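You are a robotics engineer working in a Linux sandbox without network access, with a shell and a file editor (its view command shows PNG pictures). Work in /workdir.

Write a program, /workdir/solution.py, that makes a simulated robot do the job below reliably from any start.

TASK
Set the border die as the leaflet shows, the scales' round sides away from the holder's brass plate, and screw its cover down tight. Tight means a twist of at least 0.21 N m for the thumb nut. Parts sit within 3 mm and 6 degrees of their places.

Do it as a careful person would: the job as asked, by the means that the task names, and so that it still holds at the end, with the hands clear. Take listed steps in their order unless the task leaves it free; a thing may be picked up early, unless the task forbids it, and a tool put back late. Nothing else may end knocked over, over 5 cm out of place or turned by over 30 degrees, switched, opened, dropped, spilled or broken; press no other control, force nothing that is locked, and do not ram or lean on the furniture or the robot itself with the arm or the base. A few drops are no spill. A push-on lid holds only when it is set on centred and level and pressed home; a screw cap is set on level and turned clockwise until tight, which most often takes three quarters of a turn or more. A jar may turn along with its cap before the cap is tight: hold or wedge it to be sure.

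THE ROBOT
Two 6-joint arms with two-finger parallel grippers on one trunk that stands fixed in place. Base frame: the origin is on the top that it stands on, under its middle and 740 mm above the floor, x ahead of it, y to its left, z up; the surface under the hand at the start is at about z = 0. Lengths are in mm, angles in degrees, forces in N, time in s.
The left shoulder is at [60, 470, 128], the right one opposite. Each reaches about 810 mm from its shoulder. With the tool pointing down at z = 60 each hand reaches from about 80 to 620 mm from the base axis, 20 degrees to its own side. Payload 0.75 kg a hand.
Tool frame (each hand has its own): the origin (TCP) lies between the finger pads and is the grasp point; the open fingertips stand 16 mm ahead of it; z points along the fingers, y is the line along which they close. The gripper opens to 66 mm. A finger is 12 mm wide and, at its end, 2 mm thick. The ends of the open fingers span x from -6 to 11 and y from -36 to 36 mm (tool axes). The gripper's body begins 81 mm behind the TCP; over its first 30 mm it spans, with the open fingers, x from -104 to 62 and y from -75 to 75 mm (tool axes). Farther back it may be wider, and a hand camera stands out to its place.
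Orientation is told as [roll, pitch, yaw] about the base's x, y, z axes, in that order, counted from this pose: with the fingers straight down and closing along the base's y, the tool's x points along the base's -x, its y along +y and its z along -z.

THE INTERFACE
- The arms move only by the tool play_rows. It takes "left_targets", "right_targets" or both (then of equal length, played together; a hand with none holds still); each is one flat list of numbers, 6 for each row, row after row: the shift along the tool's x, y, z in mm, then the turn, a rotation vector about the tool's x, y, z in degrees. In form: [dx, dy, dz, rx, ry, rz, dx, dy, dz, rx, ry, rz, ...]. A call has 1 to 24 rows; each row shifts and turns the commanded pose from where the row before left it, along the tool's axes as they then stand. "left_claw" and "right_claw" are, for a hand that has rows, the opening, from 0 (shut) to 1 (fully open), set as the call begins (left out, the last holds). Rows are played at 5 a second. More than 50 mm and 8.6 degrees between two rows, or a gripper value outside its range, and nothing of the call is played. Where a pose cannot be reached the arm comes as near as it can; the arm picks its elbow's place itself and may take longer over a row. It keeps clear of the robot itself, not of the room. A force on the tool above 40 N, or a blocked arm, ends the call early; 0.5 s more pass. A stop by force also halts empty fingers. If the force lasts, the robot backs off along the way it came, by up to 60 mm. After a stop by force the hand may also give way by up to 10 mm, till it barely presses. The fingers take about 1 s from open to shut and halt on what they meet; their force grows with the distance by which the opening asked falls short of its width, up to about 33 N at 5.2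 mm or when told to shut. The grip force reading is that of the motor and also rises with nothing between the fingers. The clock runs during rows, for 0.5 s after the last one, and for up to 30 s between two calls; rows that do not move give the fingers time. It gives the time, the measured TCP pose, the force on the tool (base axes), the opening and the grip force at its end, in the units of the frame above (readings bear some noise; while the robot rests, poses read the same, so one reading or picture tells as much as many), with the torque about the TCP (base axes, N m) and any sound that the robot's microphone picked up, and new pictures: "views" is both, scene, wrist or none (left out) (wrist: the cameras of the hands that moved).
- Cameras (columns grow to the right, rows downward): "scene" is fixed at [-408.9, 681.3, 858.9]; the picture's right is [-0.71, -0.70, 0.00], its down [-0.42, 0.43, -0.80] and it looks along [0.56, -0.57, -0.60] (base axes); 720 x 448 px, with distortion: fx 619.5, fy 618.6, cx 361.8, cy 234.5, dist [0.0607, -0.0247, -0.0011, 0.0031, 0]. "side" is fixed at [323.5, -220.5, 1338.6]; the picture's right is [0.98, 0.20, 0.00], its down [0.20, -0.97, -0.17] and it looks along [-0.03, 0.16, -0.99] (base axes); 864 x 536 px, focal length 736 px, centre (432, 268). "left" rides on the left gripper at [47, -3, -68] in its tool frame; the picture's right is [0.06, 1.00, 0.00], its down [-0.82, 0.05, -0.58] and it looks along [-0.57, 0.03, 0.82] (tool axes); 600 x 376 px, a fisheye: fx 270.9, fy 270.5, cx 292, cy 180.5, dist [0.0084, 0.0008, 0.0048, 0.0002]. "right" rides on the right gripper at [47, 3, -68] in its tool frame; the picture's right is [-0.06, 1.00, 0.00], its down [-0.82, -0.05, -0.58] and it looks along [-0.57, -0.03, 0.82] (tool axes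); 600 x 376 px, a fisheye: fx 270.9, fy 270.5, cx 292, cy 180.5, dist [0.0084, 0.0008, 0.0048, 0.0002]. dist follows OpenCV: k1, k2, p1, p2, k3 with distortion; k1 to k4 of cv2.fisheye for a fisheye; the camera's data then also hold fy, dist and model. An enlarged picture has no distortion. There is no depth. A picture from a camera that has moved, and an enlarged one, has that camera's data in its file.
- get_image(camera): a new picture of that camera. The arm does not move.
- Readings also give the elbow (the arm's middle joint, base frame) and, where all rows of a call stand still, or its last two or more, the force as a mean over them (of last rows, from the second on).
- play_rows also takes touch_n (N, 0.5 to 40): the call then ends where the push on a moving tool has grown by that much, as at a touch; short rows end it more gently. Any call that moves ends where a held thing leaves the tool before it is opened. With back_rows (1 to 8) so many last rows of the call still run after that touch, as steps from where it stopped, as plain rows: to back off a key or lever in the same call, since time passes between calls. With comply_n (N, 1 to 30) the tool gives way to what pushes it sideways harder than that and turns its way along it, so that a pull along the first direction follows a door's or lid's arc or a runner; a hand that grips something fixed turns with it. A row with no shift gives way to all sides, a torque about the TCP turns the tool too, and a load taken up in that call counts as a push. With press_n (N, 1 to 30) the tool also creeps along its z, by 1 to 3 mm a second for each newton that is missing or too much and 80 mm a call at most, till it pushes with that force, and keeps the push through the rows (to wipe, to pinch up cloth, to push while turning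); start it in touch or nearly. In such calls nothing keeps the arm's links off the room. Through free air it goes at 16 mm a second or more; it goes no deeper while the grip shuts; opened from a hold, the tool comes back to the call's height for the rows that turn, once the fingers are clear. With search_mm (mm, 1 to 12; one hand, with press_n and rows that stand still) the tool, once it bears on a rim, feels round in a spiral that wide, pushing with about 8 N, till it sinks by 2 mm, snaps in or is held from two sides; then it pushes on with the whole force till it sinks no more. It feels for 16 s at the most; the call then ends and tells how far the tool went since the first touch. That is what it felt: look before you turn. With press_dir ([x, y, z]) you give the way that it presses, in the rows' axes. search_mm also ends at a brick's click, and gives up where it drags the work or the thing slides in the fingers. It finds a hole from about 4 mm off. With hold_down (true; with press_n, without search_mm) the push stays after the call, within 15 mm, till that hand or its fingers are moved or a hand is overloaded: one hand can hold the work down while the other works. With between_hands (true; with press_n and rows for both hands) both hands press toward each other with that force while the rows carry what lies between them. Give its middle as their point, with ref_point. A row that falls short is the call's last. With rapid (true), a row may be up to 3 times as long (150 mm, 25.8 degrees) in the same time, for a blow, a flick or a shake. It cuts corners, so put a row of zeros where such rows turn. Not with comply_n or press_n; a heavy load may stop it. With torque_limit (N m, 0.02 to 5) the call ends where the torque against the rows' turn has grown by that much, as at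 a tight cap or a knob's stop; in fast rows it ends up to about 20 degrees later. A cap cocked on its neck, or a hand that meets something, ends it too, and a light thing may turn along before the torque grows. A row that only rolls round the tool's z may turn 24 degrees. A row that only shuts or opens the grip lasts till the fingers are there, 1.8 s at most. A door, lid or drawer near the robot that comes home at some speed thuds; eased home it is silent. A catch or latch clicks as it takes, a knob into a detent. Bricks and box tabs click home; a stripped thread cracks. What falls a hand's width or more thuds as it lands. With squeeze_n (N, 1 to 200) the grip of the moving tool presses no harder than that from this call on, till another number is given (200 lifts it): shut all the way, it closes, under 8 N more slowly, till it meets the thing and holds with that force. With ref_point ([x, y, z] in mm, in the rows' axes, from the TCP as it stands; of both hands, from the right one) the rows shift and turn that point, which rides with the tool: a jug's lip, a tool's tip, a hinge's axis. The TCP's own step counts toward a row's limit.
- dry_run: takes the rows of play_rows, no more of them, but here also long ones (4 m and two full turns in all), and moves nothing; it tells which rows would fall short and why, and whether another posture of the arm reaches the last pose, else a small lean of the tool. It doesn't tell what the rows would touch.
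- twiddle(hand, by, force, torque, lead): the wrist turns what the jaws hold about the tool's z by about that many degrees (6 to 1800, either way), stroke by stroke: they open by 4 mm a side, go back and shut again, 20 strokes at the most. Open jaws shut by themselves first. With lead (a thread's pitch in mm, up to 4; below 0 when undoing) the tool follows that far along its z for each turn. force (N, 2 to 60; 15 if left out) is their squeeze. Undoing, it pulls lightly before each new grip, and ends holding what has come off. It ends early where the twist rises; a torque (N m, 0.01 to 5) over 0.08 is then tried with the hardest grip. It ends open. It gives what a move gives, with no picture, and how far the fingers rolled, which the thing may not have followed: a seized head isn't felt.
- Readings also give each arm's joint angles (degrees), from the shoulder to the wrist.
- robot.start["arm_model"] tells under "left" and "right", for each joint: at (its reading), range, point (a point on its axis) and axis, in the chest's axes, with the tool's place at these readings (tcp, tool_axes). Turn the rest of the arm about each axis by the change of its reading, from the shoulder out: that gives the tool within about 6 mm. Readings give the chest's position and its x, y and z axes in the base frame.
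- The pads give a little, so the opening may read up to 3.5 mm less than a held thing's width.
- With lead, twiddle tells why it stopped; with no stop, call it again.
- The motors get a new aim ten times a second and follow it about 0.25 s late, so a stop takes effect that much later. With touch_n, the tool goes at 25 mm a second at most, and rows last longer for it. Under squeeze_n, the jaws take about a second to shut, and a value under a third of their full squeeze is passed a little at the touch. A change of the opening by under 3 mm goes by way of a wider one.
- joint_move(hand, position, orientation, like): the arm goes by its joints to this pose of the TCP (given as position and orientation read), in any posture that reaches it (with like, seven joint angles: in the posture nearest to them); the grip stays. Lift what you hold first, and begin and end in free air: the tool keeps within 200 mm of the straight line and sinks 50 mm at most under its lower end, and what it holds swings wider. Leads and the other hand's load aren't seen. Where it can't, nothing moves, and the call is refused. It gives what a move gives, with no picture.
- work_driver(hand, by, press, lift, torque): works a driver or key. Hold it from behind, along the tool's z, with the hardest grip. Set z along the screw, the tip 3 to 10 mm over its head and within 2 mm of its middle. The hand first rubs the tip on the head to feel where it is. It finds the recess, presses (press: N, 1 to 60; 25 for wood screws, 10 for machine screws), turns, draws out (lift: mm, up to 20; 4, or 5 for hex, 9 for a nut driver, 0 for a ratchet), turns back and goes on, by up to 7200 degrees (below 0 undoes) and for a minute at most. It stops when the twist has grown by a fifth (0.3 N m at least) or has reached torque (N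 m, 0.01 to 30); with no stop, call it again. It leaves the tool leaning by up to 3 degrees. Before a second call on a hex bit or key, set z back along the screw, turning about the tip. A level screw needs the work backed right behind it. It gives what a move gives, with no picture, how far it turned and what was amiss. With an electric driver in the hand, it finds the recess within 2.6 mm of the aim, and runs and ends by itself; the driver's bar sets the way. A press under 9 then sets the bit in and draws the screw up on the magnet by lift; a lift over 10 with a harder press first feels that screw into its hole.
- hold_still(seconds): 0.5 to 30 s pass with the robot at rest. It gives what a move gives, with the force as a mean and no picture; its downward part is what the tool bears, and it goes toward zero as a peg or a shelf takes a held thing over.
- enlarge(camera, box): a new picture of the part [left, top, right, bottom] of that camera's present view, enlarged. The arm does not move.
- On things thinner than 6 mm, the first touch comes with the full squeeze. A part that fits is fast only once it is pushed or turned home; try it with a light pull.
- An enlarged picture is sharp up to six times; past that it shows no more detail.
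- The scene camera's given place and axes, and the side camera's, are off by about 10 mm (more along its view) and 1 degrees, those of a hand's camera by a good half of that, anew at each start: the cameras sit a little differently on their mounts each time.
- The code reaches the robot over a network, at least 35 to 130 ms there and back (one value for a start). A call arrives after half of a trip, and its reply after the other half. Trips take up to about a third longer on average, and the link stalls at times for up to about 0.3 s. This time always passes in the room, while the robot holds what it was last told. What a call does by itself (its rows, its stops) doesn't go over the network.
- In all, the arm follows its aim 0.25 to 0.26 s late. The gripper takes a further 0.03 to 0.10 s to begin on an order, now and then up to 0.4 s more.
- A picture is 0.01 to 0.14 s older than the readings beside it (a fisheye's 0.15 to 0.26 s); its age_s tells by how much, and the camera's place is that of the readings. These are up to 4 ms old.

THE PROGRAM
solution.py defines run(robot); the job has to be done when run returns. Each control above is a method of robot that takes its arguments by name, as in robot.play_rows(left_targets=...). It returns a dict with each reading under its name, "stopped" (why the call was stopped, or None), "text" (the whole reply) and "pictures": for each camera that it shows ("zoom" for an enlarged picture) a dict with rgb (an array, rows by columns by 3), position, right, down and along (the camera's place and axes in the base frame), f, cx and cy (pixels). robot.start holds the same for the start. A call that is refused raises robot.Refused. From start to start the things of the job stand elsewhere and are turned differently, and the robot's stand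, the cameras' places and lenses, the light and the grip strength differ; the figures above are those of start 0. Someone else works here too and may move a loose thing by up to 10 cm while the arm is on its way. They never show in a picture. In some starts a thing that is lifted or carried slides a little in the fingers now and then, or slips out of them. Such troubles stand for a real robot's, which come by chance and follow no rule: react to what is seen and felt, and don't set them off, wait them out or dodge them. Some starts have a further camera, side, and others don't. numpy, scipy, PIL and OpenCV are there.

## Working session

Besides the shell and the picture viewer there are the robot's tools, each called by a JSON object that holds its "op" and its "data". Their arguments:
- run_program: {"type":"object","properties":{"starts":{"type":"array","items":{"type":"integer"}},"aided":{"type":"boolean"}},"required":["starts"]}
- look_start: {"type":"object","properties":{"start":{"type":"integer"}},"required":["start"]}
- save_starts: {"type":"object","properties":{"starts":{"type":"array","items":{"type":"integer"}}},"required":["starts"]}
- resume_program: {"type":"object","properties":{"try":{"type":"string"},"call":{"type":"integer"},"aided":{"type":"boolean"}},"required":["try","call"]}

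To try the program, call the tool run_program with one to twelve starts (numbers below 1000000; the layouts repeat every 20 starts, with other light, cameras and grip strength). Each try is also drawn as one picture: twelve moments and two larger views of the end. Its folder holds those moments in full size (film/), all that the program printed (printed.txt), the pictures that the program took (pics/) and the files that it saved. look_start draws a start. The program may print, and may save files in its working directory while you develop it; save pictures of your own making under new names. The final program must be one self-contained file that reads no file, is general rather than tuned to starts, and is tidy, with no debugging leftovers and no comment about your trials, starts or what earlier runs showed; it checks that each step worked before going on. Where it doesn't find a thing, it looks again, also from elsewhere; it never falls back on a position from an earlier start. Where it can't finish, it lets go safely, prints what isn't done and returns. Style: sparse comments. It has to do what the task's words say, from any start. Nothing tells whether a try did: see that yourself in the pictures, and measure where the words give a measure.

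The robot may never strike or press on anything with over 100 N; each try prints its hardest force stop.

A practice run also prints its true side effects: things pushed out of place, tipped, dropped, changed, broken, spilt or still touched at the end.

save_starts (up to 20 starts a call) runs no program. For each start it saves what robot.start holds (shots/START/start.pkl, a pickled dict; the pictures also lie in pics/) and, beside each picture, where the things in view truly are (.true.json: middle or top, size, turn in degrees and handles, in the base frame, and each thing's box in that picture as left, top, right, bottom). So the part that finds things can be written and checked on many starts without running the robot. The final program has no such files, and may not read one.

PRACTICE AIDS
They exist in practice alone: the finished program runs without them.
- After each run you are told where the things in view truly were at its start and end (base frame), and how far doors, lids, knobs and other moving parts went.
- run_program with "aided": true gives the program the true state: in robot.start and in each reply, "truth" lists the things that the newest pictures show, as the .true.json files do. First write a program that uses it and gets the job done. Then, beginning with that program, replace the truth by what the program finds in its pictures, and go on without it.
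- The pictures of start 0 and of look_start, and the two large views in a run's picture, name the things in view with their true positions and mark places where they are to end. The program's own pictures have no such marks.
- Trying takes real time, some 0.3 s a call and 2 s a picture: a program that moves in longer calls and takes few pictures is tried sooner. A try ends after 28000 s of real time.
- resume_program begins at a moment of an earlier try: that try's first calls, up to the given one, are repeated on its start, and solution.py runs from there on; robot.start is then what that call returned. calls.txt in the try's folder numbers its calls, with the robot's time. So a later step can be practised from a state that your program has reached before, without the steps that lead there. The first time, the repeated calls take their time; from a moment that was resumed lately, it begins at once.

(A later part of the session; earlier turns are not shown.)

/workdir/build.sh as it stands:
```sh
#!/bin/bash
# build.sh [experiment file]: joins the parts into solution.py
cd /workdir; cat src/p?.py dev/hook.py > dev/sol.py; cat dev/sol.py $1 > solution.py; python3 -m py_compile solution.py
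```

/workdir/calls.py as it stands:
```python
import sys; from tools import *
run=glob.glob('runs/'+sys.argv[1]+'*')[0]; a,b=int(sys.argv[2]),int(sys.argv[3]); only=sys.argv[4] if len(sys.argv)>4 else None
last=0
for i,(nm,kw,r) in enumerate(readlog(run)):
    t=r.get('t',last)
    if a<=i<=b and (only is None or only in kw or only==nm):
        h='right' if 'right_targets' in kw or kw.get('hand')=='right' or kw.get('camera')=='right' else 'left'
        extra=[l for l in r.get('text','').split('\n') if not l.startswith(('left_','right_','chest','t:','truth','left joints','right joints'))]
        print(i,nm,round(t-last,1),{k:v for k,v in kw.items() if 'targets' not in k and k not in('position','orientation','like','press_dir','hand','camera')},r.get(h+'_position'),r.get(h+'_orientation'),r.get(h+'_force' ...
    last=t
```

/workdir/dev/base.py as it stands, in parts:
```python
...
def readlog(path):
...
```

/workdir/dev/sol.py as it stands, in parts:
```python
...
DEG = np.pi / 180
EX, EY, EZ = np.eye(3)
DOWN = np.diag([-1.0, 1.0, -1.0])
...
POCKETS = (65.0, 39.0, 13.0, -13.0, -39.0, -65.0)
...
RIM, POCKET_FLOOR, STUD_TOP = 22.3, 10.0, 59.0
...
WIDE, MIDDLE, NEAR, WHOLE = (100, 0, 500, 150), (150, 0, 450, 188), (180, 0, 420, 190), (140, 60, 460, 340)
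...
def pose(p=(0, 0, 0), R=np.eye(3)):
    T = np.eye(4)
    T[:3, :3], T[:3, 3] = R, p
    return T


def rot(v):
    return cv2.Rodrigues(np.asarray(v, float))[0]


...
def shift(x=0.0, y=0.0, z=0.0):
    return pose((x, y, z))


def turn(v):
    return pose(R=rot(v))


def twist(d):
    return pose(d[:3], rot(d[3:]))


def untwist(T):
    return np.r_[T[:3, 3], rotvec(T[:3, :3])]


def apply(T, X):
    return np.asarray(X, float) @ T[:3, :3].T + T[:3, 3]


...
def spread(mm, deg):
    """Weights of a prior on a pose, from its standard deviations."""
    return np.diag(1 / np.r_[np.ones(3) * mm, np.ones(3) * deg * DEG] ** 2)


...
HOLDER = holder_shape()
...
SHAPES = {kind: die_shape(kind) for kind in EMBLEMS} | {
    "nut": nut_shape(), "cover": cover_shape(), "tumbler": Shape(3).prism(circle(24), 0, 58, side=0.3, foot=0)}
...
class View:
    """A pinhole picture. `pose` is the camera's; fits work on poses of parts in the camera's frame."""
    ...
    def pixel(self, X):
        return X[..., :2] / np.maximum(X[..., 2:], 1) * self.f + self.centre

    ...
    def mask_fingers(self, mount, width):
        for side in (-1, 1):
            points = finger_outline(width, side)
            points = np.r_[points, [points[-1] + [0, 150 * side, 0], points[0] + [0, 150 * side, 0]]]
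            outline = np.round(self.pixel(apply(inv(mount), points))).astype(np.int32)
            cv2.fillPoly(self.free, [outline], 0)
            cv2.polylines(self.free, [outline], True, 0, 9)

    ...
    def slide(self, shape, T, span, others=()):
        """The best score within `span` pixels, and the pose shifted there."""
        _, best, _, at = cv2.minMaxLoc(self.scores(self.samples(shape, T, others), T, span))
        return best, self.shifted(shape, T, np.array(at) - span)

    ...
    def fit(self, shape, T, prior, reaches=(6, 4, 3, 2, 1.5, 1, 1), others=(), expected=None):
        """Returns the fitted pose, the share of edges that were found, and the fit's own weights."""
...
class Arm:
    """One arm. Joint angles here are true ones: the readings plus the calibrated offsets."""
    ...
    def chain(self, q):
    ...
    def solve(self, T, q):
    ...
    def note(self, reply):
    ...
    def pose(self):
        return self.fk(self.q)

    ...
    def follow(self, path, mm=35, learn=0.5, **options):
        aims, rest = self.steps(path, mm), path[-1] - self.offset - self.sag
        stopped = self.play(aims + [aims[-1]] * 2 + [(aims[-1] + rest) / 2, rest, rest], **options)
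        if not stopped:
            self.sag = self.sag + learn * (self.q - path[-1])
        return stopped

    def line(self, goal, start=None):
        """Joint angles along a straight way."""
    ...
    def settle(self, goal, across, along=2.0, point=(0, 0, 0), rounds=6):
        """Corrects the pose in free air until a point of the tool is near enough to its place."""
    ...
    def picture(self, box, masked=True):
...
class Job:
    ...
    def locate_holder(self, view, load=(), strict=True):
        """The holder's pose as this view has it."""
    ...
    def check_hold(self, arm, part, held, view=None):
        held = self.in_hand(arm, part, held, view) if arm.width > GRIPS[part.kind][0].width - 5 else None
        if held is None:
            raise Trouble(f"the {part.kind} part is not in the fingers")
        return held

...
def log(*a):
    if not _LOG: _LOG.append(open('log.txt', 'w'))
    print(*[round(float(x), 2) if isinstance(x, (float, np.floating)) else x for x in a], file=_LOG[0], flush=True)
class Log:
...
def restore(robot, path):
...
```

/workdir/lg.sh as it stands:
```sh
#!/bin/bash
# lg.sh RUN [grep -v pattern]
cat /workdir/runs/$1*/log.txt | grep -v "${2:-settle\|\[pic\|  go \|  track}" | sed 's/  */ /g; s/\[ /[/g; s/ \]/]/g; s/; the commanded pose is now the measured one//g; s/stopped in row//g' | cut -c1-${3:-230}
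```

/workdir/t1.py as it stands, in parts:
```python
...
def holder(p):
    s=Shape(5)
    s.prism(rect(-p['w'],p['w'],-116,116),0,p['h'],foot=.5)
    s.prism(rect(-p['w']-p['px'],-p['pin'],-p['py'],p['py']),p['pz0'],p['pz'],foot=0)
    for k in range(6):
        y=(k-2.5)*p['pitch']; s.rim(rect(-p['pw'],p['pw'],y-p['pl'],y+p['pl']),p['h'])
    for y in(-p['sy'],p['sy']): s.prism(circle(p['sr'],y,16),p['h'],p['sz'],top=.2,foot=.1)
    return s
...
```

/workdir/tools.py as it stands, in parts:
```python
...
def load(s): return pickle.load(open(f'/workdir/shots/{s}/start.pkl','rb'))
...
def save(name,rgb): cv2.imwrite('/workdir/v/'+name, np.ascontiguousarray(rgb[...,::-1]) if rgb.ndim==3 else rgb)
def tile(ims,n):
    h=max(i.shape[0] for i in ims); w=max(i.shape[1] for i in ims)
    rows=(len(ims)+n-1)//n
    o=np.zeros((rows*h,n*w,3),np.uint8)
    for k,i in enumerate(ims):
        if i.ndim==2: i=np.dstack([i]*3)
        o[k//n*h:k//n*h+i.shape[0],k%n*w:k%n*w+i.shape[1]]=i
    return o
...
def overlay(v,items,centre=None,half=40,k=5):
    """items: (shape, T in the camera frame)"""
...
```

```bash
cd /workdir; ./lg.sh 012 'xxx'; python3 calls.py 012 0 200 press_n
```

```text
plan red left 1.2 0 True [294.24 96.74 22.12] 0.0
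 go left [0] -10.76 [239.21 170.25 106.22]
 [pic 60]
 look red 0.97 [1.17 0.39 0.23] 0.0 157.47
plan red left 0.0 0 True [294.24 96.74 22.12] 0.0
 settle [-0.37 0.1 1.71] [-0.36 -0.06 -0.35]
 settle [-0.26 0.08 1.13] [-0.19 -0.14 -0.25]
 settle [0.48 -0.75 -0.37] [-0.02 0.09 0.2]
 [pic 64]
 held 0.89 1 [-0.34 -1.37 0.28 -0.31 -0.13 -0.57]
 grip 15.1 32.7
 [pic 67]
 held 0.92 1 [-0.7 -0.36 3.44 -0.05 0.52 -0.13]
 go left [4] 0.28 [293.87 98.84 90.65]
 [pic 70]
 [pic 71]
 held 0.9 1 [-0.72 -0.04 0.98 -0.07 0.41 0.33]
 track 0.86
 holder [0.11 -0.21 -0.11 0.17 0.17 0.18]
 settle [-1.97 1.92 5.88] [-0.09 0.29 -0.76]
 settle [1.19 1.8 0.] [0.03 -0.08 0.15]
 settle [0.57 -0.41 1.01] [-0.08 -0.2 0.16]
== checkpoint hover 73 cpu 2.78
 [pic 74]
 held 0.92 1 [0.33 -0.04 -0.59 -0.22 0.82 -0.22]
 track 0.86
REL [0.12 -2.73 17.44 -0.97 -0.06 0.35] read [0.28 -1.83 17.09 -0.13 -0.21 0.17]
[('red sc', [295.0, 92.0, 65.0], -89.0, 1), ('die ho', [294.0, 30.0, 42.0], -90.0, 0)]
[0.0, -1.1, 1.4]
 [pic 77]
 held 0.86 1 [0.3 -0.08 -0.62 -0.59 1.75 0.11]
 track 0.87
REL [1.79 -6.75 16.4 -2.62 0.04 0.02] read [2.4 -5.28 15.99 -0.87 -0.65 0.14]
[('red sc', [297.0, 90.0, 63.0], -89.0, 1), ('die ho', [294.0, 30.0, 42.0], -90.0, 0)]
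[0.2, -1.7, 10.1]
 [pic 80]
 held 0.88 1 [0.25 -0.08 -0.42 -0.33 0.12 0.32]
 track 0.85
REL [2.44 -6.35 10.45 -1.28 -0.57 -0.21] read [2.87 -5.93 10.13 -1.22 -0.84 0.16]
[('red sc', [297.0, 89.0, 58.0], -89.0, 1), ('die ho', [294.0, 30.0, 42.0], -90.0, 0)]
[6.3, -7.3, 8.9]
 [pic 83]
 held 0.9 1 [0.51 -0.07 -0.94 0.08 0.43 0.2]
 track 0.86
REL [-0.63 -3.26 11.05 -2.79 -2.2 0.12] read [-0.47 -2.43 10.03 -2.38 -1.95 0.38]
[('red sc', [293.0, 93.0, 58.0], -89.0, 2), ('die ho', [294.0, 30.0, 42.0], -90.0, 0)]
18 play_rows 2.1 {'press_n': 2} [294.5, 95.2, 85.3] [1.5, 1.3, 93.3] [0.0, -1.1, 1.4] 15.1 
21 play_rows 2.1 {'press_n': 8} [294.9, 94.4, 79.7] [1.3, 1.6, 93.4] [0.2, -1.7, 10.1] 15.1 
24 play_rows 17.1 {'press_n': 10, 'search_mm': 7} [290.4, 99.0, 79.4] [0.2, 2.8, 93.7] [6.3, -7.3, 8.9] 15.1 the left tool went since the first touch: [-4.4, 4.5, -0.1]
```

```bash
cd /workdir; cat > t18.py <<'E'
import sys; from tools import *
exec(open('dev/sol.py').read())
class R: pass
for run in ('011_start24','010_start4'):
    L=list(readlog('runs/'+run)); r=R(); r.start=L[0][2]
    for name in ('left','right'):
        a=Arm(r,name); aim=None; X=[];Y=[]
        for nm,kw,rep in L[1:]:
            if nm=='joint_move' and kw['hand']==name:
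                aim=pose(kw['position'],Rotation.from_euler('xyz',kw['orientation'],degrees=True).as_matrix()@DOWN)
            elif nm=='play_rows' and name+'_targets' in kw:
                if rep['stopped'] or 'press_n' in kw: aim=None
                if aim is not None:
                    for row in np.reshape(kw[name+'_targets'],(-1,6)): aim=aim@twist(row*[1,1,1,DEG,DEG,DEG])
            else: continue
            if aim is None: continue
            a.note(rep); qa=a.solve(aim,a.read); T,axes,piv=a.chain(a.read)
            J=np.c_[np.cross(axes,T[:3,3]-piv)/1000,axes]
            tau=J@np.r_[rep[name+'_force'],rep[name+'_torque']]
            X.append(a.read-qa);Y.append(tau)
        X=np.array(X);Y=np.array(Y)
        if len(X)<8: continue
        print(run,name,len(X))
        for j in range(6):
            p=np.polyfit(X[:,j],Y[:,j],1); print('  ',j,'K %.1f Nm/rad  tau0 %.2f  res %.3f  sd(err) %.2f deg mean %.2f'%(p[0],p[1],np.std(np.polyval(p,X[:,j])-Y[:,j]),X[:,j].std()/DEG,X[:,j].mean()/DEG))
print(a.pivots,a.tool[:3,3])
E
python3 t18.py; grep -A3 friction runs/011_start24/log.txt | cut -c1-200
```

```text
011_start24 left 148
   0 K 72.6 Nm/rad  tau0 0.06  res 0.302  sd(err) 0.53 deg mean 0.18
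   1 K 66.8 Nm/rad  tau0 -1.49  res 2.384  sd(err) 1.66 deg mean 0.34
   2 K 9.5 Nm/rad  tau0 -1.07  res 2.898  sd(err) 2.86 deg mean 0.78
   3 K 11.4 Nm/rad  tau0 0.07  res 0.390  sd(err) 0.47 deg mean 0.20
   4 K 4.3 Nm/rad  tau0 -0.14  res 1.198  sd(err) 1.54 deg mean -0.49
   5 K 3.1 Nm/rad  tau0 -0.01  res 0.057  sd(err) 0.71 deg mean 0.14
011_start24 right 33
   0 K 14.0 Nm/rad  tau0 0.05  res 0.306  sd(err) 0.21 deg mean 0.05
   1 K -11.6 Nm/rad  tau0 0.48  res 0.699  sd(err) 0.48 deg mean 0.80
   2 K 137.2 Nm/rad  tau0 -1.05  res 1.469  sd(err) 0.45 deg mean 0.50
   3 K 19.2 Nm/rad  tau0 0.05  res 0.132  sd(err) 0.14 deg mean -0.04
   4 K 88.3 Nm/rad  tau0 0.20  res 1.286  sd(err) 0.20 deg mean -0.03
   5 K 7.4 Nm/rad  tau0 -0.00  res 0.036  sd(err) 0.33 deg mean 0.11
010_start4 left 52
   0 K 45.9 Nm/rad  tau0 -0.04  res 0.254  sd(err) 0.13 deg mean 0.00
   1 K 35.2 Nm/rad  tau0 -0.26  res 0.585  sd(err) 0.37 deg mean 1.04
   2 K 140.1 Nm/rad  tau0 -1.22  res 0.788  sd(err) 0.30 deg mean 0.60
   3 K 21.7 Nm/rad  tau0 -0.02  res 0.101  sd(err) 0.13 deg mean -0.01
   4 K 66.9 Nm/rad  tau0 0.02  res 0.612  sd(err) 0.17 deg mean -0.03
   5 K 8.9 Nm/rad  tau0 -0.01  res 0.038  sd(err) 0.17 deg mean -0.00
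[[  60.  -470.    80.1]
 [  60.  -470.   128.1]
 [ 115.7 -455.4  428.5]
 [ 308.5 -404.9  444.7]
 [ 404.9 -379.7  452.8]
 [ 402.9 -380.4  348.1]] [ 401.2 -381.1  253.1]
friction left [[ 0.4  -0.14  0.05  0.15  0.02  0.28]
 [-0.18 -0.65 -1.01 -0.2  -0.17 -0.08]
 [ 0.16 -0.08  0.03  0.05 -0.    0.32]
 [ 0.05 -0.85 -1.05 -0.39 -0.3   0.23]] [-0.11  0.43  0.49  0.1   0.11 -0.19] [0.21 0.46 0.46 0.16 0.15 0.14]
--
friction right [[ 0.38 -0.19  0.06  0.05  0.19  0.04]
 [-0.2  -0.76 -0.89  0.   -0.22 -0.08]
 [ 0.38 -0.07  0.01  0.04  0.02  0.14]
 [-0.45 -0.77 -0.89 -0.03 -0.41 -0.22]] [-0.03  0.45  0.43 -0.02  0.1   0.03] [0.33 0.46 0.41 0.1  0.21 0.15]
```

```bash
cd /workdir; cat > dev/x6.py <<'E'
def U(T): return untwist(T)/[1,1,1,DEG,DEG,DEG]
def run(robot):
    robot=Log(robot); job,(ai,pi,held,place)=restore(robot,'012*/ck_hover_73.pkl'); robot.n=73
    arm,scene=job.arms[ai],job.scene; part=scene.parts[pi]
    for k,(c,err) in enumerate([((-1,-1),(0,0)),((-1,-1),(1.5,1.5)),((-1,-1),(-1.5,-1.5)),((1,-1),(0,0)),((1,-1),(1.5,-1.5)),((1,-1),(-1.5,1.5)),((-1,1),(0,0)),((1,1),(0,0))]):
        c=np.array([*c,0.]); corner=c*9.9
        def at(out,z,lean):
            return scene.holder@shift(*err)@shift(0,place[1,3],RIM+z)@shift(*(corner+out*c))@turn(np.cross(EZ,c)*lean*DEG)@shift(*-corner)@pose(R=place[:3,:3])@inv(held)
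        def where():
            T=inv(scene.holder@shift(0,place[1,3],RIM))@arm.pose@held@inv(pose(R=place[:3,:3]))
            return np.r_[apply(T,corner)-corner,U(T)[3:]], arm.reply[arm.name+'_force']
        def way(*keys):
            path=[];last=arm.pose
            for key in keys: path+=arm.line(at(*key),last); last=at(*key)
            return path
        arm.follow(way((-2.5,7,10)),8)
        v=arm.picture(WIDE); held=job.check_hold(arm,part,held); part.pose=arm.pose@held; job.locate_holder(v)
        log('TRIAL',k,c,err)
        arm.settle(at(-2.5,4,10),1.2,2,apply(held,corner),4); log(' hover',*where())
        arm.follow(way((-2.5,-1.5,10),(3,-4,10),(2,-7,6)),2,learn=0); log(' in',*where())
        if where()[0][2]<-4.5:
            arm.follow(way((1,-10,3),(0,-14,0)),2,learn=0); log(' down',*where())
        arm.follow(arm.line(shift(z=18)@arm.pose),5,learn=0)
E
./build.sh dev/x6.py
```

```text
(no output)
```

{"op": "resume_program", "data": {"try": "012_start24", "call": 73}}

```text
start 24: the program ran to its end; ended at 262 s after 55 calls; force stops 0; side effects: die is still touched; picture: runs/013_start24/film.png
truly, at the start (base frame, mm): red scale die middle [211.0, -77.0, 35.0], turned 126.0 degrees; blue ring die middle [351.0, 136.0, 35.0], turned -7.0 degrees; green star die middle [436.0, -185.0, 35.0], turned 121.0 degrees; yellow diamond die middle [214.0, 217.0, 35.0], turned 103.0 degrees; blue ring die middle [328.0, -188.0, 35.0], turned 164.0 degrees; red scale die middle [241.0, 171.0, 35.0], turned 68.0 degrees; slotted cover middle [402.0, 30.0, 25.0], turned -90.0 degrees; thumb nut middle [355.0, 210.0, 25.0], turned -145.0 degrees; thumb nut middle [454.0, -258.0, 13.0], turned 102.0 degrees; die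 holder middle [294.0, 30.0, 42.0], turned -90.0 degrees; cream work board middle [320.0, 30.0, 10.0], turned -90.0 degrees; tumbler middle [306.0, -332.0, 29.0], turned -90.0 degrees; tumbler middle [225.0, -332.0, 29.0], turned -90.0 degrees; border die leaflet middle [575.0, 73.0, 133.0], turned -93.0 degrees; tumbler middle [306.0, -413.0, 29.0], turned -90.0 degrees; tumbler middle [225.0, -413.0, 29.0], turned -90.0 degrees
truly, at the end (base frame, mm): red scale die middle [211.0, -77.0, 35.0], turned 126.0 degrees; blue ring die middle [351.0, 136.0, 35.0], turned -7.0 degrees; green star die middle [436.0, -185.0, 35.0], turned 121.0 degrees; yellow diamond die middle [214.0, 217.0, 35.0], turned 103.0 degrees; blue ring die middle [328.0, -188.0, 35.0], turned 164.0 degrees; red scale die middle [303.0, 97.0, 75.0], turned -89.0 degrees; slotted cover middle [402.0, 30.0, 25.0], turned -90.0 degrees; thumb nut middle [355.0, 210.0, 25.0], turned -145.0 degrees; thumb nut middle [454.0, -258.0, 13.0], turned 102.0 degrees; die holder middle [294.0, 30.0, 42.0], turned -90.0 degrees; cream work board middle [320.0, 30.0, 10.0], turned -90.0 degrees; tumbler middle [306.0, -413.0, 29.0], turned -90.0 degrees; tumbler middle [225.0, -413.0, 29.0], turned -90.0 degrees; tumbler middle [306.0, -494.0, 29.0], turned -90.0 degrees; border die leaflet middle [575.0, 73.0, 133.0], turned -93.0 degrees; tumbler middle [306.0, -332.0, 29.0], turned -90.0 degrees
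```

```bash
cd /workdir; ./lg.sh 013; head -5 runs/012*/calls.txt
```

```text
 held 0.9 1 [0.22 -0. -2.87 -0.37 -0.34 -0.21]
 holder [0.25 0.04 0.03 -0.06 0.07 -0.11]
TRIAL 0 [-1. -1. 0.] (0, 0)
 hover [2.59 1.74 3.09 9.95 -10.14 -0.01] [0.1, -1.8, -1.2]
 in [-1.09 -6.38 -2.15 5.16 -6.42 -0.01] [1.2, -2.8, 2.8]
 held 0.9 1 [0.1 0.01 -0.18 -0.22 0.08 -0.21]
 holder [0.14 0.18 -0.36 0.32 -0.06 0.04]
TRIAL 1 [-1. -1. 0.] (1.5, 1.5)
 hover [3.12 3.69 3.52 10.14 -9.96 -0.14] [0.6, -0.4, -0.3]
 in [0.42 2.64 -9.41 6.67 -6.06 0.39] [0.3, 1.2, -0.6]
 down [-0.2 1.4 -14.22 0.36 -0.05 0.08] [0.7, -1.9, 4.0]
 held 0.88 1 [-0.01 0. -0.01 0.15 -0.09 0.01]
 holder [-0.3 -0.08 0.61 0.07 0.13 0.05]
TRIAL 2 [-1. -1. 0.] (-1.5, -1.5)
 hover [0.43 1.45 4.29 9.92 -9.92 -0.05] [-0.4, 2.7, -0.1]
 in [-1.08 -5.68 -1.92 5.35 -6.56 0.3] [0.6, -1.6, 3.9]
 held 0.9 1 [-0.07 -0.03 0.06 0.54 0.09 0.22]
 holder [0.07 -0.41 0.06 -0.17 0.24 0.13]
TRIAL 3 [1. -1. 0.] (0, 0)
 hover [-1.82 2.96 4.23 10.16 9.68 -0.03] [-0.3, 1.4, -0.1]
 in [-0.19 1.61 -8.64 7. 6.65 -0.03] [-1.2, 2.9, 0.5]
 down [0.78 1. -14.37 0.35 0.16 0.1] [2.5, -2.0, 2.9]
 held 0.86 1 [0.17 -0.1 0.11 -0.35 -1.52 0.09]
 holder [-0.1 -0.33 0.14 -0.25 0.13 -0.02]
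TRIAL 4 [1. -1. 0.] (1.5, -1.5)
 hover [-1.47 1.46 2.01 10.23 10.09 0.1] [-1.1, 0.9, -1.8]
 in [7.09 -6.23 -2.09 5.35 5.3 -0.29] [2.5, -4.2, 1.8]
 held 0.88 1 [-0.01 0.02 0.05 0.19 -0.22 0.13]
 holder [0.15 0.25 0.14 -0.18 0.06 0.01]
TRIAL 5 [1. -1. 0.] (-1.5, 1.5)
 hover [-3.81 2.87 5.62 9.73 9.81 -0.06] [0.8, -2.6, -0.6]
 in [-0.13 2.2 -7.96 6.51 6.55 -0.08] [-1.7, 2.2, 0.6]
 down [0.69 1.86 -15.31 0.19 -0.09 -0.01] [1.9, -2.9, -1.5]
 held 0.83 3 [0.08 0.04 -0.02 -0.77 -0.51 -0.29]
 holder [0.2 -0.24 -0.63 -0.12 0.02 -0.17]
TRIAL 6 [-1. 1. 0.] (0, 0)
 hover [2.73 -2.75 3.94 -10.1 -10.1 0.12] [-0.8, 0.6, -2.7]
 in [-3.09 0.18 -2.34 -6.4 -6.34 -0.16] [-2.1, 1.7, 0.9]
 held 0.89 1 [0.04 0.04 -0.03 0.96 0.07 -0.05]
 holder [0.13 -0.04 0.56 -0.02 -0.26 0.12]
TRIAL 7 [1. 1. 0.] (0, 0)
 hover [-3.03 -3.3 4.76 -10.08 9.93 -0.08] [-0.6, 0.3, -1.1]
 in [4.72 1.48 -2.58 -6.54 5.67 0.1] [0.4, 0.3, 2.8]
1 0.9 s joint_move
2 5.7 s play_rows
3 6.5 s joint_move
4 8.6 s play_rows
5 10.8 s play_rows
```

```bash
cd /workdir; cat > t19.py <<'E'
import sys; from tools import *
exec(open('dev/sol.py').read())
log=print
class R: pass
job,(ai,pi,held,place)=restore(None,'012*/ck_hover_73.pkl'); arm=job.arms[0]; S=SHAPES['red']
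def views(run):
    for i,(nm,kw,r) in enumerate(readlog(glob.glob('runs/'+run+'*')[0])):
        if nm=='enlarge':
            p=r['pictures']['zoom']; v=View((p['rgb']*arm.gains).astype(np.uint8),p['f'],(p['cx']-.5,p['cy']-.5),np.eye(4)); v.mask_fingers(arm.mount,15.1); yield i,kw['box'],v
U=lambda T: untwist(T)/[1,1,1,DEG,DEG,DEG]
ims=[]
if __name__=='__main__':
  print('held',U(held@turn(np.pi*EY)), 'mount',arm.mount[:3,3])
  for run,want in (('012',(9,13)),('013',(3,9))):
    for i,box,v in views(run):
        if box[0]==180 and i>=want[0] and i<=want[1]:
            for dz in (-3,0):
                e=inv(arm.mount)@shift(z=dz)@held; T,q,H=v.fit(S,e,spread(3,4),(4,3,2,1.5,1,1,1,1))
                print(run,i,v.rgb.shape,round(v.f),dz,round(q,2),U(arm.mount@T@inv(held)),np.sqrt(np.diag(inv(H)))/[1,1,1,DEG,DEG,DEG])
            ims.append(lab(overlay(v,[(S,T)],v.pixel(apply(T,S.middle)),110,2.5) if 0 else overlay(v,[(S,T)],v.pixel(apply(T,S.middle)),125,3),run+' %d'%i))
  save('s.png',tile([ims[1],ims[2]],2))
E
python3 t19.py
```

```text
held [ 2.01 -0.23 47.17  0.45  0.77 90.31] mount [ 45.23  -1.47 -65.61]
012 9 (600, 600, 3) 531 -3 0.54 [ 0.88 -0.09 -1.99 -0.16 -0.43 -0.26] [0.27 0.27 0.8  0.48 0.4  1.04]
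012 9 (600, 600, 3) 531 0 0.84 [ 0.28  0.05 -0.43  0.03  0.32 -0.55] [0.27 0.26 0.49 0.48 0.38 0.92]
012 13 (600, 600, 3) 531 -3 0.46 [-0.22 -0.16 -1.93 -0.26  0.86 -0.34] [0.3  0.29 0.81 0.55 0.42 1.3 ]
012 13 (600, 600, 3) 531 0 0.85 [-0.11  0.    0.18 -0.09  0.01 -0.01] [0.25 0.23 0.48 0.36 0.35 0.95]
013 3 (600, 600, 3) 531 -3 0.8 [ 0.18  0.   -2.82 -0.22 -0.33 -0.15] [0.25 0.21 0.45 0.34 0.36 0.91]
013 3 (600, 600, 3) 531 0 0.57 [ 0.29  0.15 -1.46  0.04 -0.68 -0.24] [0.31 0.34 0.65 0.55 0.44 1.24]
013 9 (600, 600, 3) 531 -3 0.83 [ 0.27 -0.   -2.99 -0.52 -0.24 -0.35] [0.28 0.23 0.47 0.36 0.39 0.94]
013 9 (600, 600, 3) 531 0 0.55 [ 0.52  0.11 -1.91 -0.56  0.01 -0.74] [0.29 0.28 0.59 0.52 0.43 1.1 ]
```

View /workdir/v/s.png

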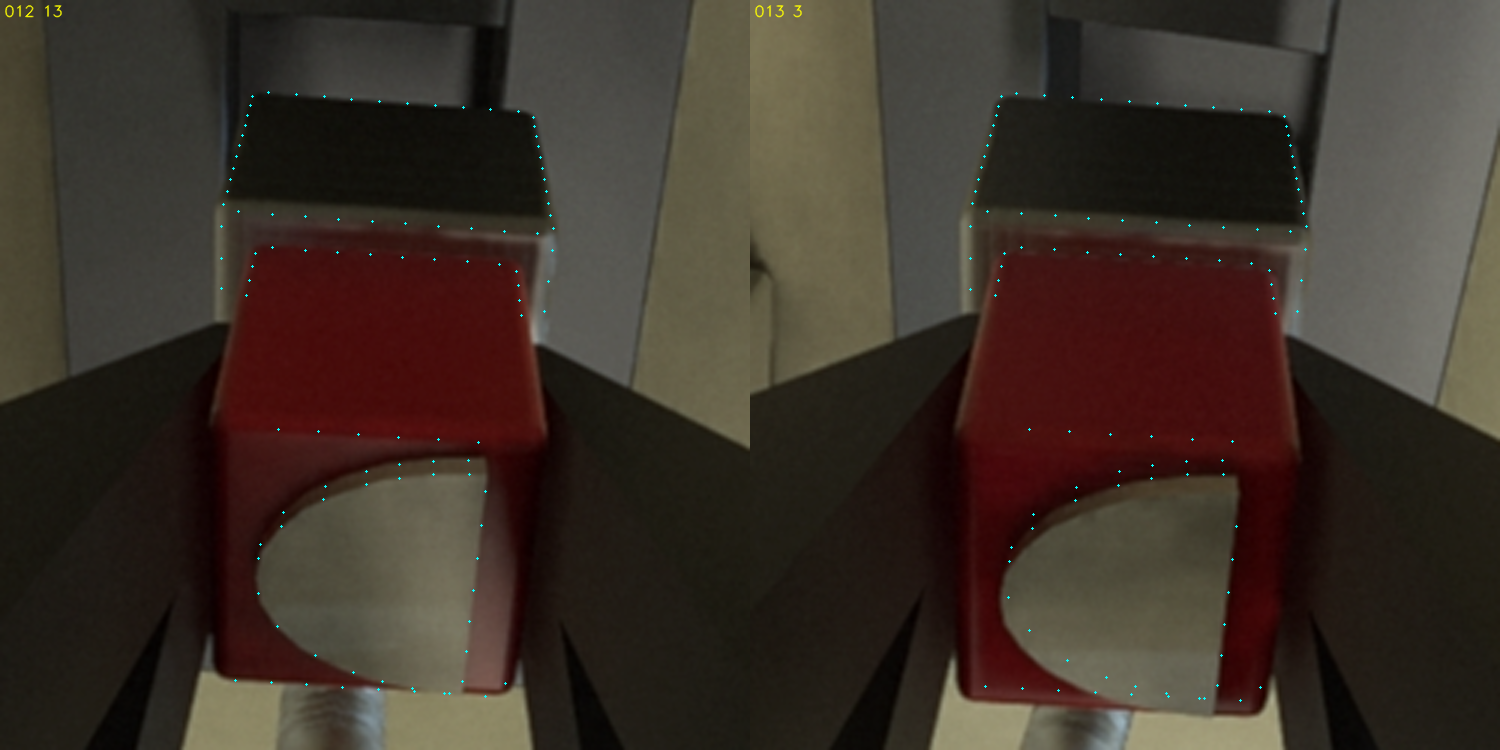

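```bash
cd /workdir; cat parfit.py; cat dev/base.py | grep -n "def readlog" -A14; ls runs; cat > t20.py <<'E'
from tools import *
L=list(readlog('runs/012_start24'))
a=L[13][2]['pictures']['zoom']['rgb']; L2=list(readlog('runs/013_start24')); b=L2[3][2]['pictures']['zoom']['rgb']
g=lambda x:(255*(x/255.)**0.55).astype(np.uint8)
save('s.png',tile([cv2.resize(g(x[20:330,120:450]),None,fx=2.3,fy=2.3,interpolation=cv2.INTER_CUBIC) for x in (a,b)],2))
E
python3 t20.py
```

```text
from tools import *
from vis import *
def parfit(make,p,views,Ts,sig,reaches=(4,3,2,2,1.5,1.5,1,1,1,1),fixed=()):
    keys=[k for k in p if k not in fixed]
    W=np.diag(1/np.array(sig)**2)
    for reach in reaches:
        S=make(p); tab=S.table.copy(); 
        D=[(make({**p,k:p[k]+1e-4}).table[:,:3]-tab[:,:3])/1e-4 for k in keys]
        S.table=np.c_[tab,np.stack(D,1).reshape(len(tab),-1)]
        HH=np.eye(len(keys))*.5;gg=np.zeros(len(keys));parts=[];qs=[]
        for v,T in zip(views,Ts):
            t=v.samples(S,T); X,u,n,off,good=v.match(t,T,reach)
            G=np.c_[n,-(n*X[:,:2]).sum(1)/X[:,2]]*(v.f/X[:,2:])@T[:3,:3]
            J=np.c_[G,np.cross(t[:,:3],G)]; Jp=np.einsum('nkj,nj->nk',t[:,tab.shape[1]:].reshape(len(t),-1,3),G)
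            w=t[:,12]*good/(1+(off/(.7*reach))**2)
            A=inv((J.T*w)@J+W);B=(J.T*w)@Jp;g=J.T@(w*off)
            HH+=(Jp.T*w)@Jp-B.T@A@B;gg+=Jp.T@(w*off)-B.T@A@g;parts.append((A,B,g));qs.append((good*(abs(off)<1)).mean())
        d=np.linalg.solve(HH,gg)
        for k,x in zip(keys,d):p[k]+=x
        Ts=[T@twist(A@(g-B@d)) for T,(A,B,g) in zip(Ts,parts)]
    print({k:round(float(x),2) for k,x in p.items()},np.mean(qs),np.min(qs))
    return p,Ts
23:def readlog(path):
24-    out=[]
25-    with open(path+'/log.pkl','rb') as f:
26-        while True:
27-            try: n,kw,r=pickle.load(f)
28-            except EOFError: break
29-            for p in r.get('pictures',{}).values(): p['rgb']=cv2.imdecode(p['rgb'],1)
30-            out.append((n,kw,r))
31-    return out
32-def meas(r,h): return pose(r[h+'_position'],rot(r[h+'_orientation']))
33-class Arm:
34-    def __init__(s,robot,h):
35-        s.r=robot;s.h=h;s.last=robot.start;s.cmd=meas(s.last,h)
36-    def rows(s,T,v=30,w=7,still=0):
37-        A=s.cmd; d=T[:3,3]-A[:3,3]; r=rv(A[:3,:3].T@T[:3,:3])
002_start0
002_start4
003_start0
004_start0
004_start4
004_start5
005_start4
006_start2
006_start5
007_start4
008_start4
009_start4
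010_start4
011_start24
012_start24
013_start24
```

View /workdir/v/s.png

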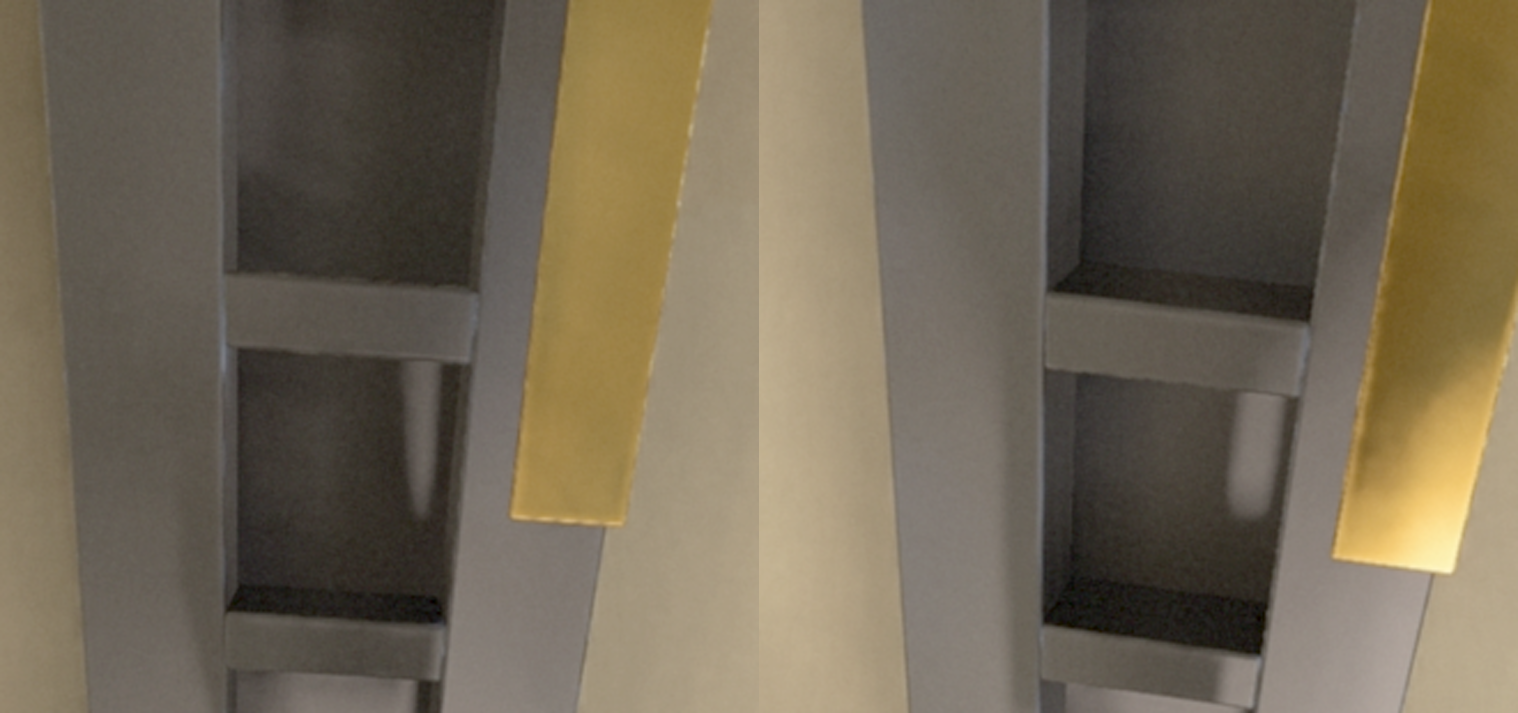

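```bash
cd /workdir; cat > t21.py <<'E'
import sys; from tools import *
exec(open('dev/sol.py').read())
log=print
U=lambda T: untwist(T)/[1,1,1,DEG,DEG,DEG]
class R: pass
L=list(readlog('runs/010_start4')); r=R(); r.start=L[0][2]; a=Arm(r,'left')
a.offset,a.mount,a.sag,a.lag,H=pickle.load(open('runs/010_start4/cal.pkl','rb'))
print(H[:3,3],a.mount[:3,3])
G=pose([0,0,43],rot(EZ*np.pi/2)@DOWN)@shift(x=-3)
ims=[]
for i,(nm,kw,rep) in enumerate(L):
    if nm=='play_rows' and 'left_targets' in kw: a.note(rep)
    if nm=='enlarge' and 30<i<66 and kw['box'][0]==100:
        class Rb:
            def enlarge(s,**k): return rep
        a.robot=Rb(); v=a.picture(WIDE); kind,k=('red',0) if i<45 else ('blue',1); S=SHAPES[kind]
        _,Th=v.slide(HOLDER,inv(v.pose)@H,10); Th,qh,W=v.fit(HOLDER,Th,spread(10,3))
        e=inv(a.mount)@inv(G) if a.width<20 else Th@shift(0,POCKETS[k],10)
        best=[]
        for dz in (-2,0,2,4):
            _,T=v.slide(S,e@shift(z=-dz),8,[(HOLDER,Th)]); T,q,_=v.fit(S,T,spread(3,4),(3,2,1.5,1,1,1),[(HOLDER,Th)]); best.append((q,T))
        q,T=max(best,key=lambda b:b[0])
        Th,qh,W=v.fit(HOLDER,Th,spread(10,3),others=[(S,T)])
        print(i,a.width,round(qh,2),round(q,2),'REL',U(inv(Th@shift(0,POCKETS[k],10))@T),'holder',U(inv(H)@v.pose@Th),np.sqrt(np.diag(inv(W)))/[1,1,1,DEG,DEG,DEG])
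        if i in (39,59): ims.append(lab(overlay(v,[(S,T),(HOLDER,Th)],(300,230),230,1.7) if 0 else overlay(v,[(S,T),(HOLDER,Th)],(290,260),260,2)[:,270:780],i))
save('s.png',tile(ims,2))
E
python3 t21.py
```

```text
[301.17  36.58  12.1 ] [ 52.16  -2.63 -77.33]
33 15.4 0.86 0.89 REL [ 0.29  0.75 14.41 -0.76 -0.13  0.14] holder [ 0.2   0.8   0.43 -0.06  0.21  0.08] [0.27 0.14 0.31 0.44 0.69 0.14]
37 15.4 0.87 0.91 REL [ 0.22  1.24 14.93 -0.24 -0.07  0.06] holder [-0.03  0.84  0.22 -0.19  0.56  0.11] [0.28 0.14 0.32 0.44 0.73 0.16]
39 15.4 0.89 0.88 REL [ 0.4  -1.35 -1.73 -2.19 -1.18 -0.26] holder [ 0.16  0.68  0.2  -0.15  0.34  0.06] [0.23 0.12 0.27 0.34 0.62 0.13]
43 27.5 0.87 0.92 REL [ 0.3  -0.36 -2.66 -0.72 -0.53  0.05] holder [-0.51  0.6   0.11 -0.1   0.86  0.15] [0.35 0.14 0.34 0.37 0.89 0.13]
55 15.4 0.89 0.92 REL [ 0.94  0.57 15.3  -0.79 -0.29 -0.5 ] holder [-0.71  1.79 -0.04  0.07  0.75  0.13] [0.33 0.11 0.29 0.32 0.82 0.13]
57 15.4 0.88 0.9 REL [ 0.07  3.27 14.87  0.67 -0.37 -0.08] holder [ 0.29  0.52  0.21 -0.11  0.03 -0.01] [0.32 0.11 0.28 0.31 0.78 0.13]
59 15.4 0.87 0.93 REL [ 0.43 -0.43 -1.66 -1.16 -1.38 -0.3 ] holder [ 0.39  0.93  0.01 -0.07  0.36  0.07] [0.27 0.1  0.24 0.25 0.67 0.12]
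63 28.4 0.84 0.94 REL [ 0.54 -0.64  0.54 -0.18 -0.96 -0.15] holder [-0.35  0.48  0.09 -0.07  0.68  0.12] [0.38 0.12 0.35 0.31 0.93 0.12]
```

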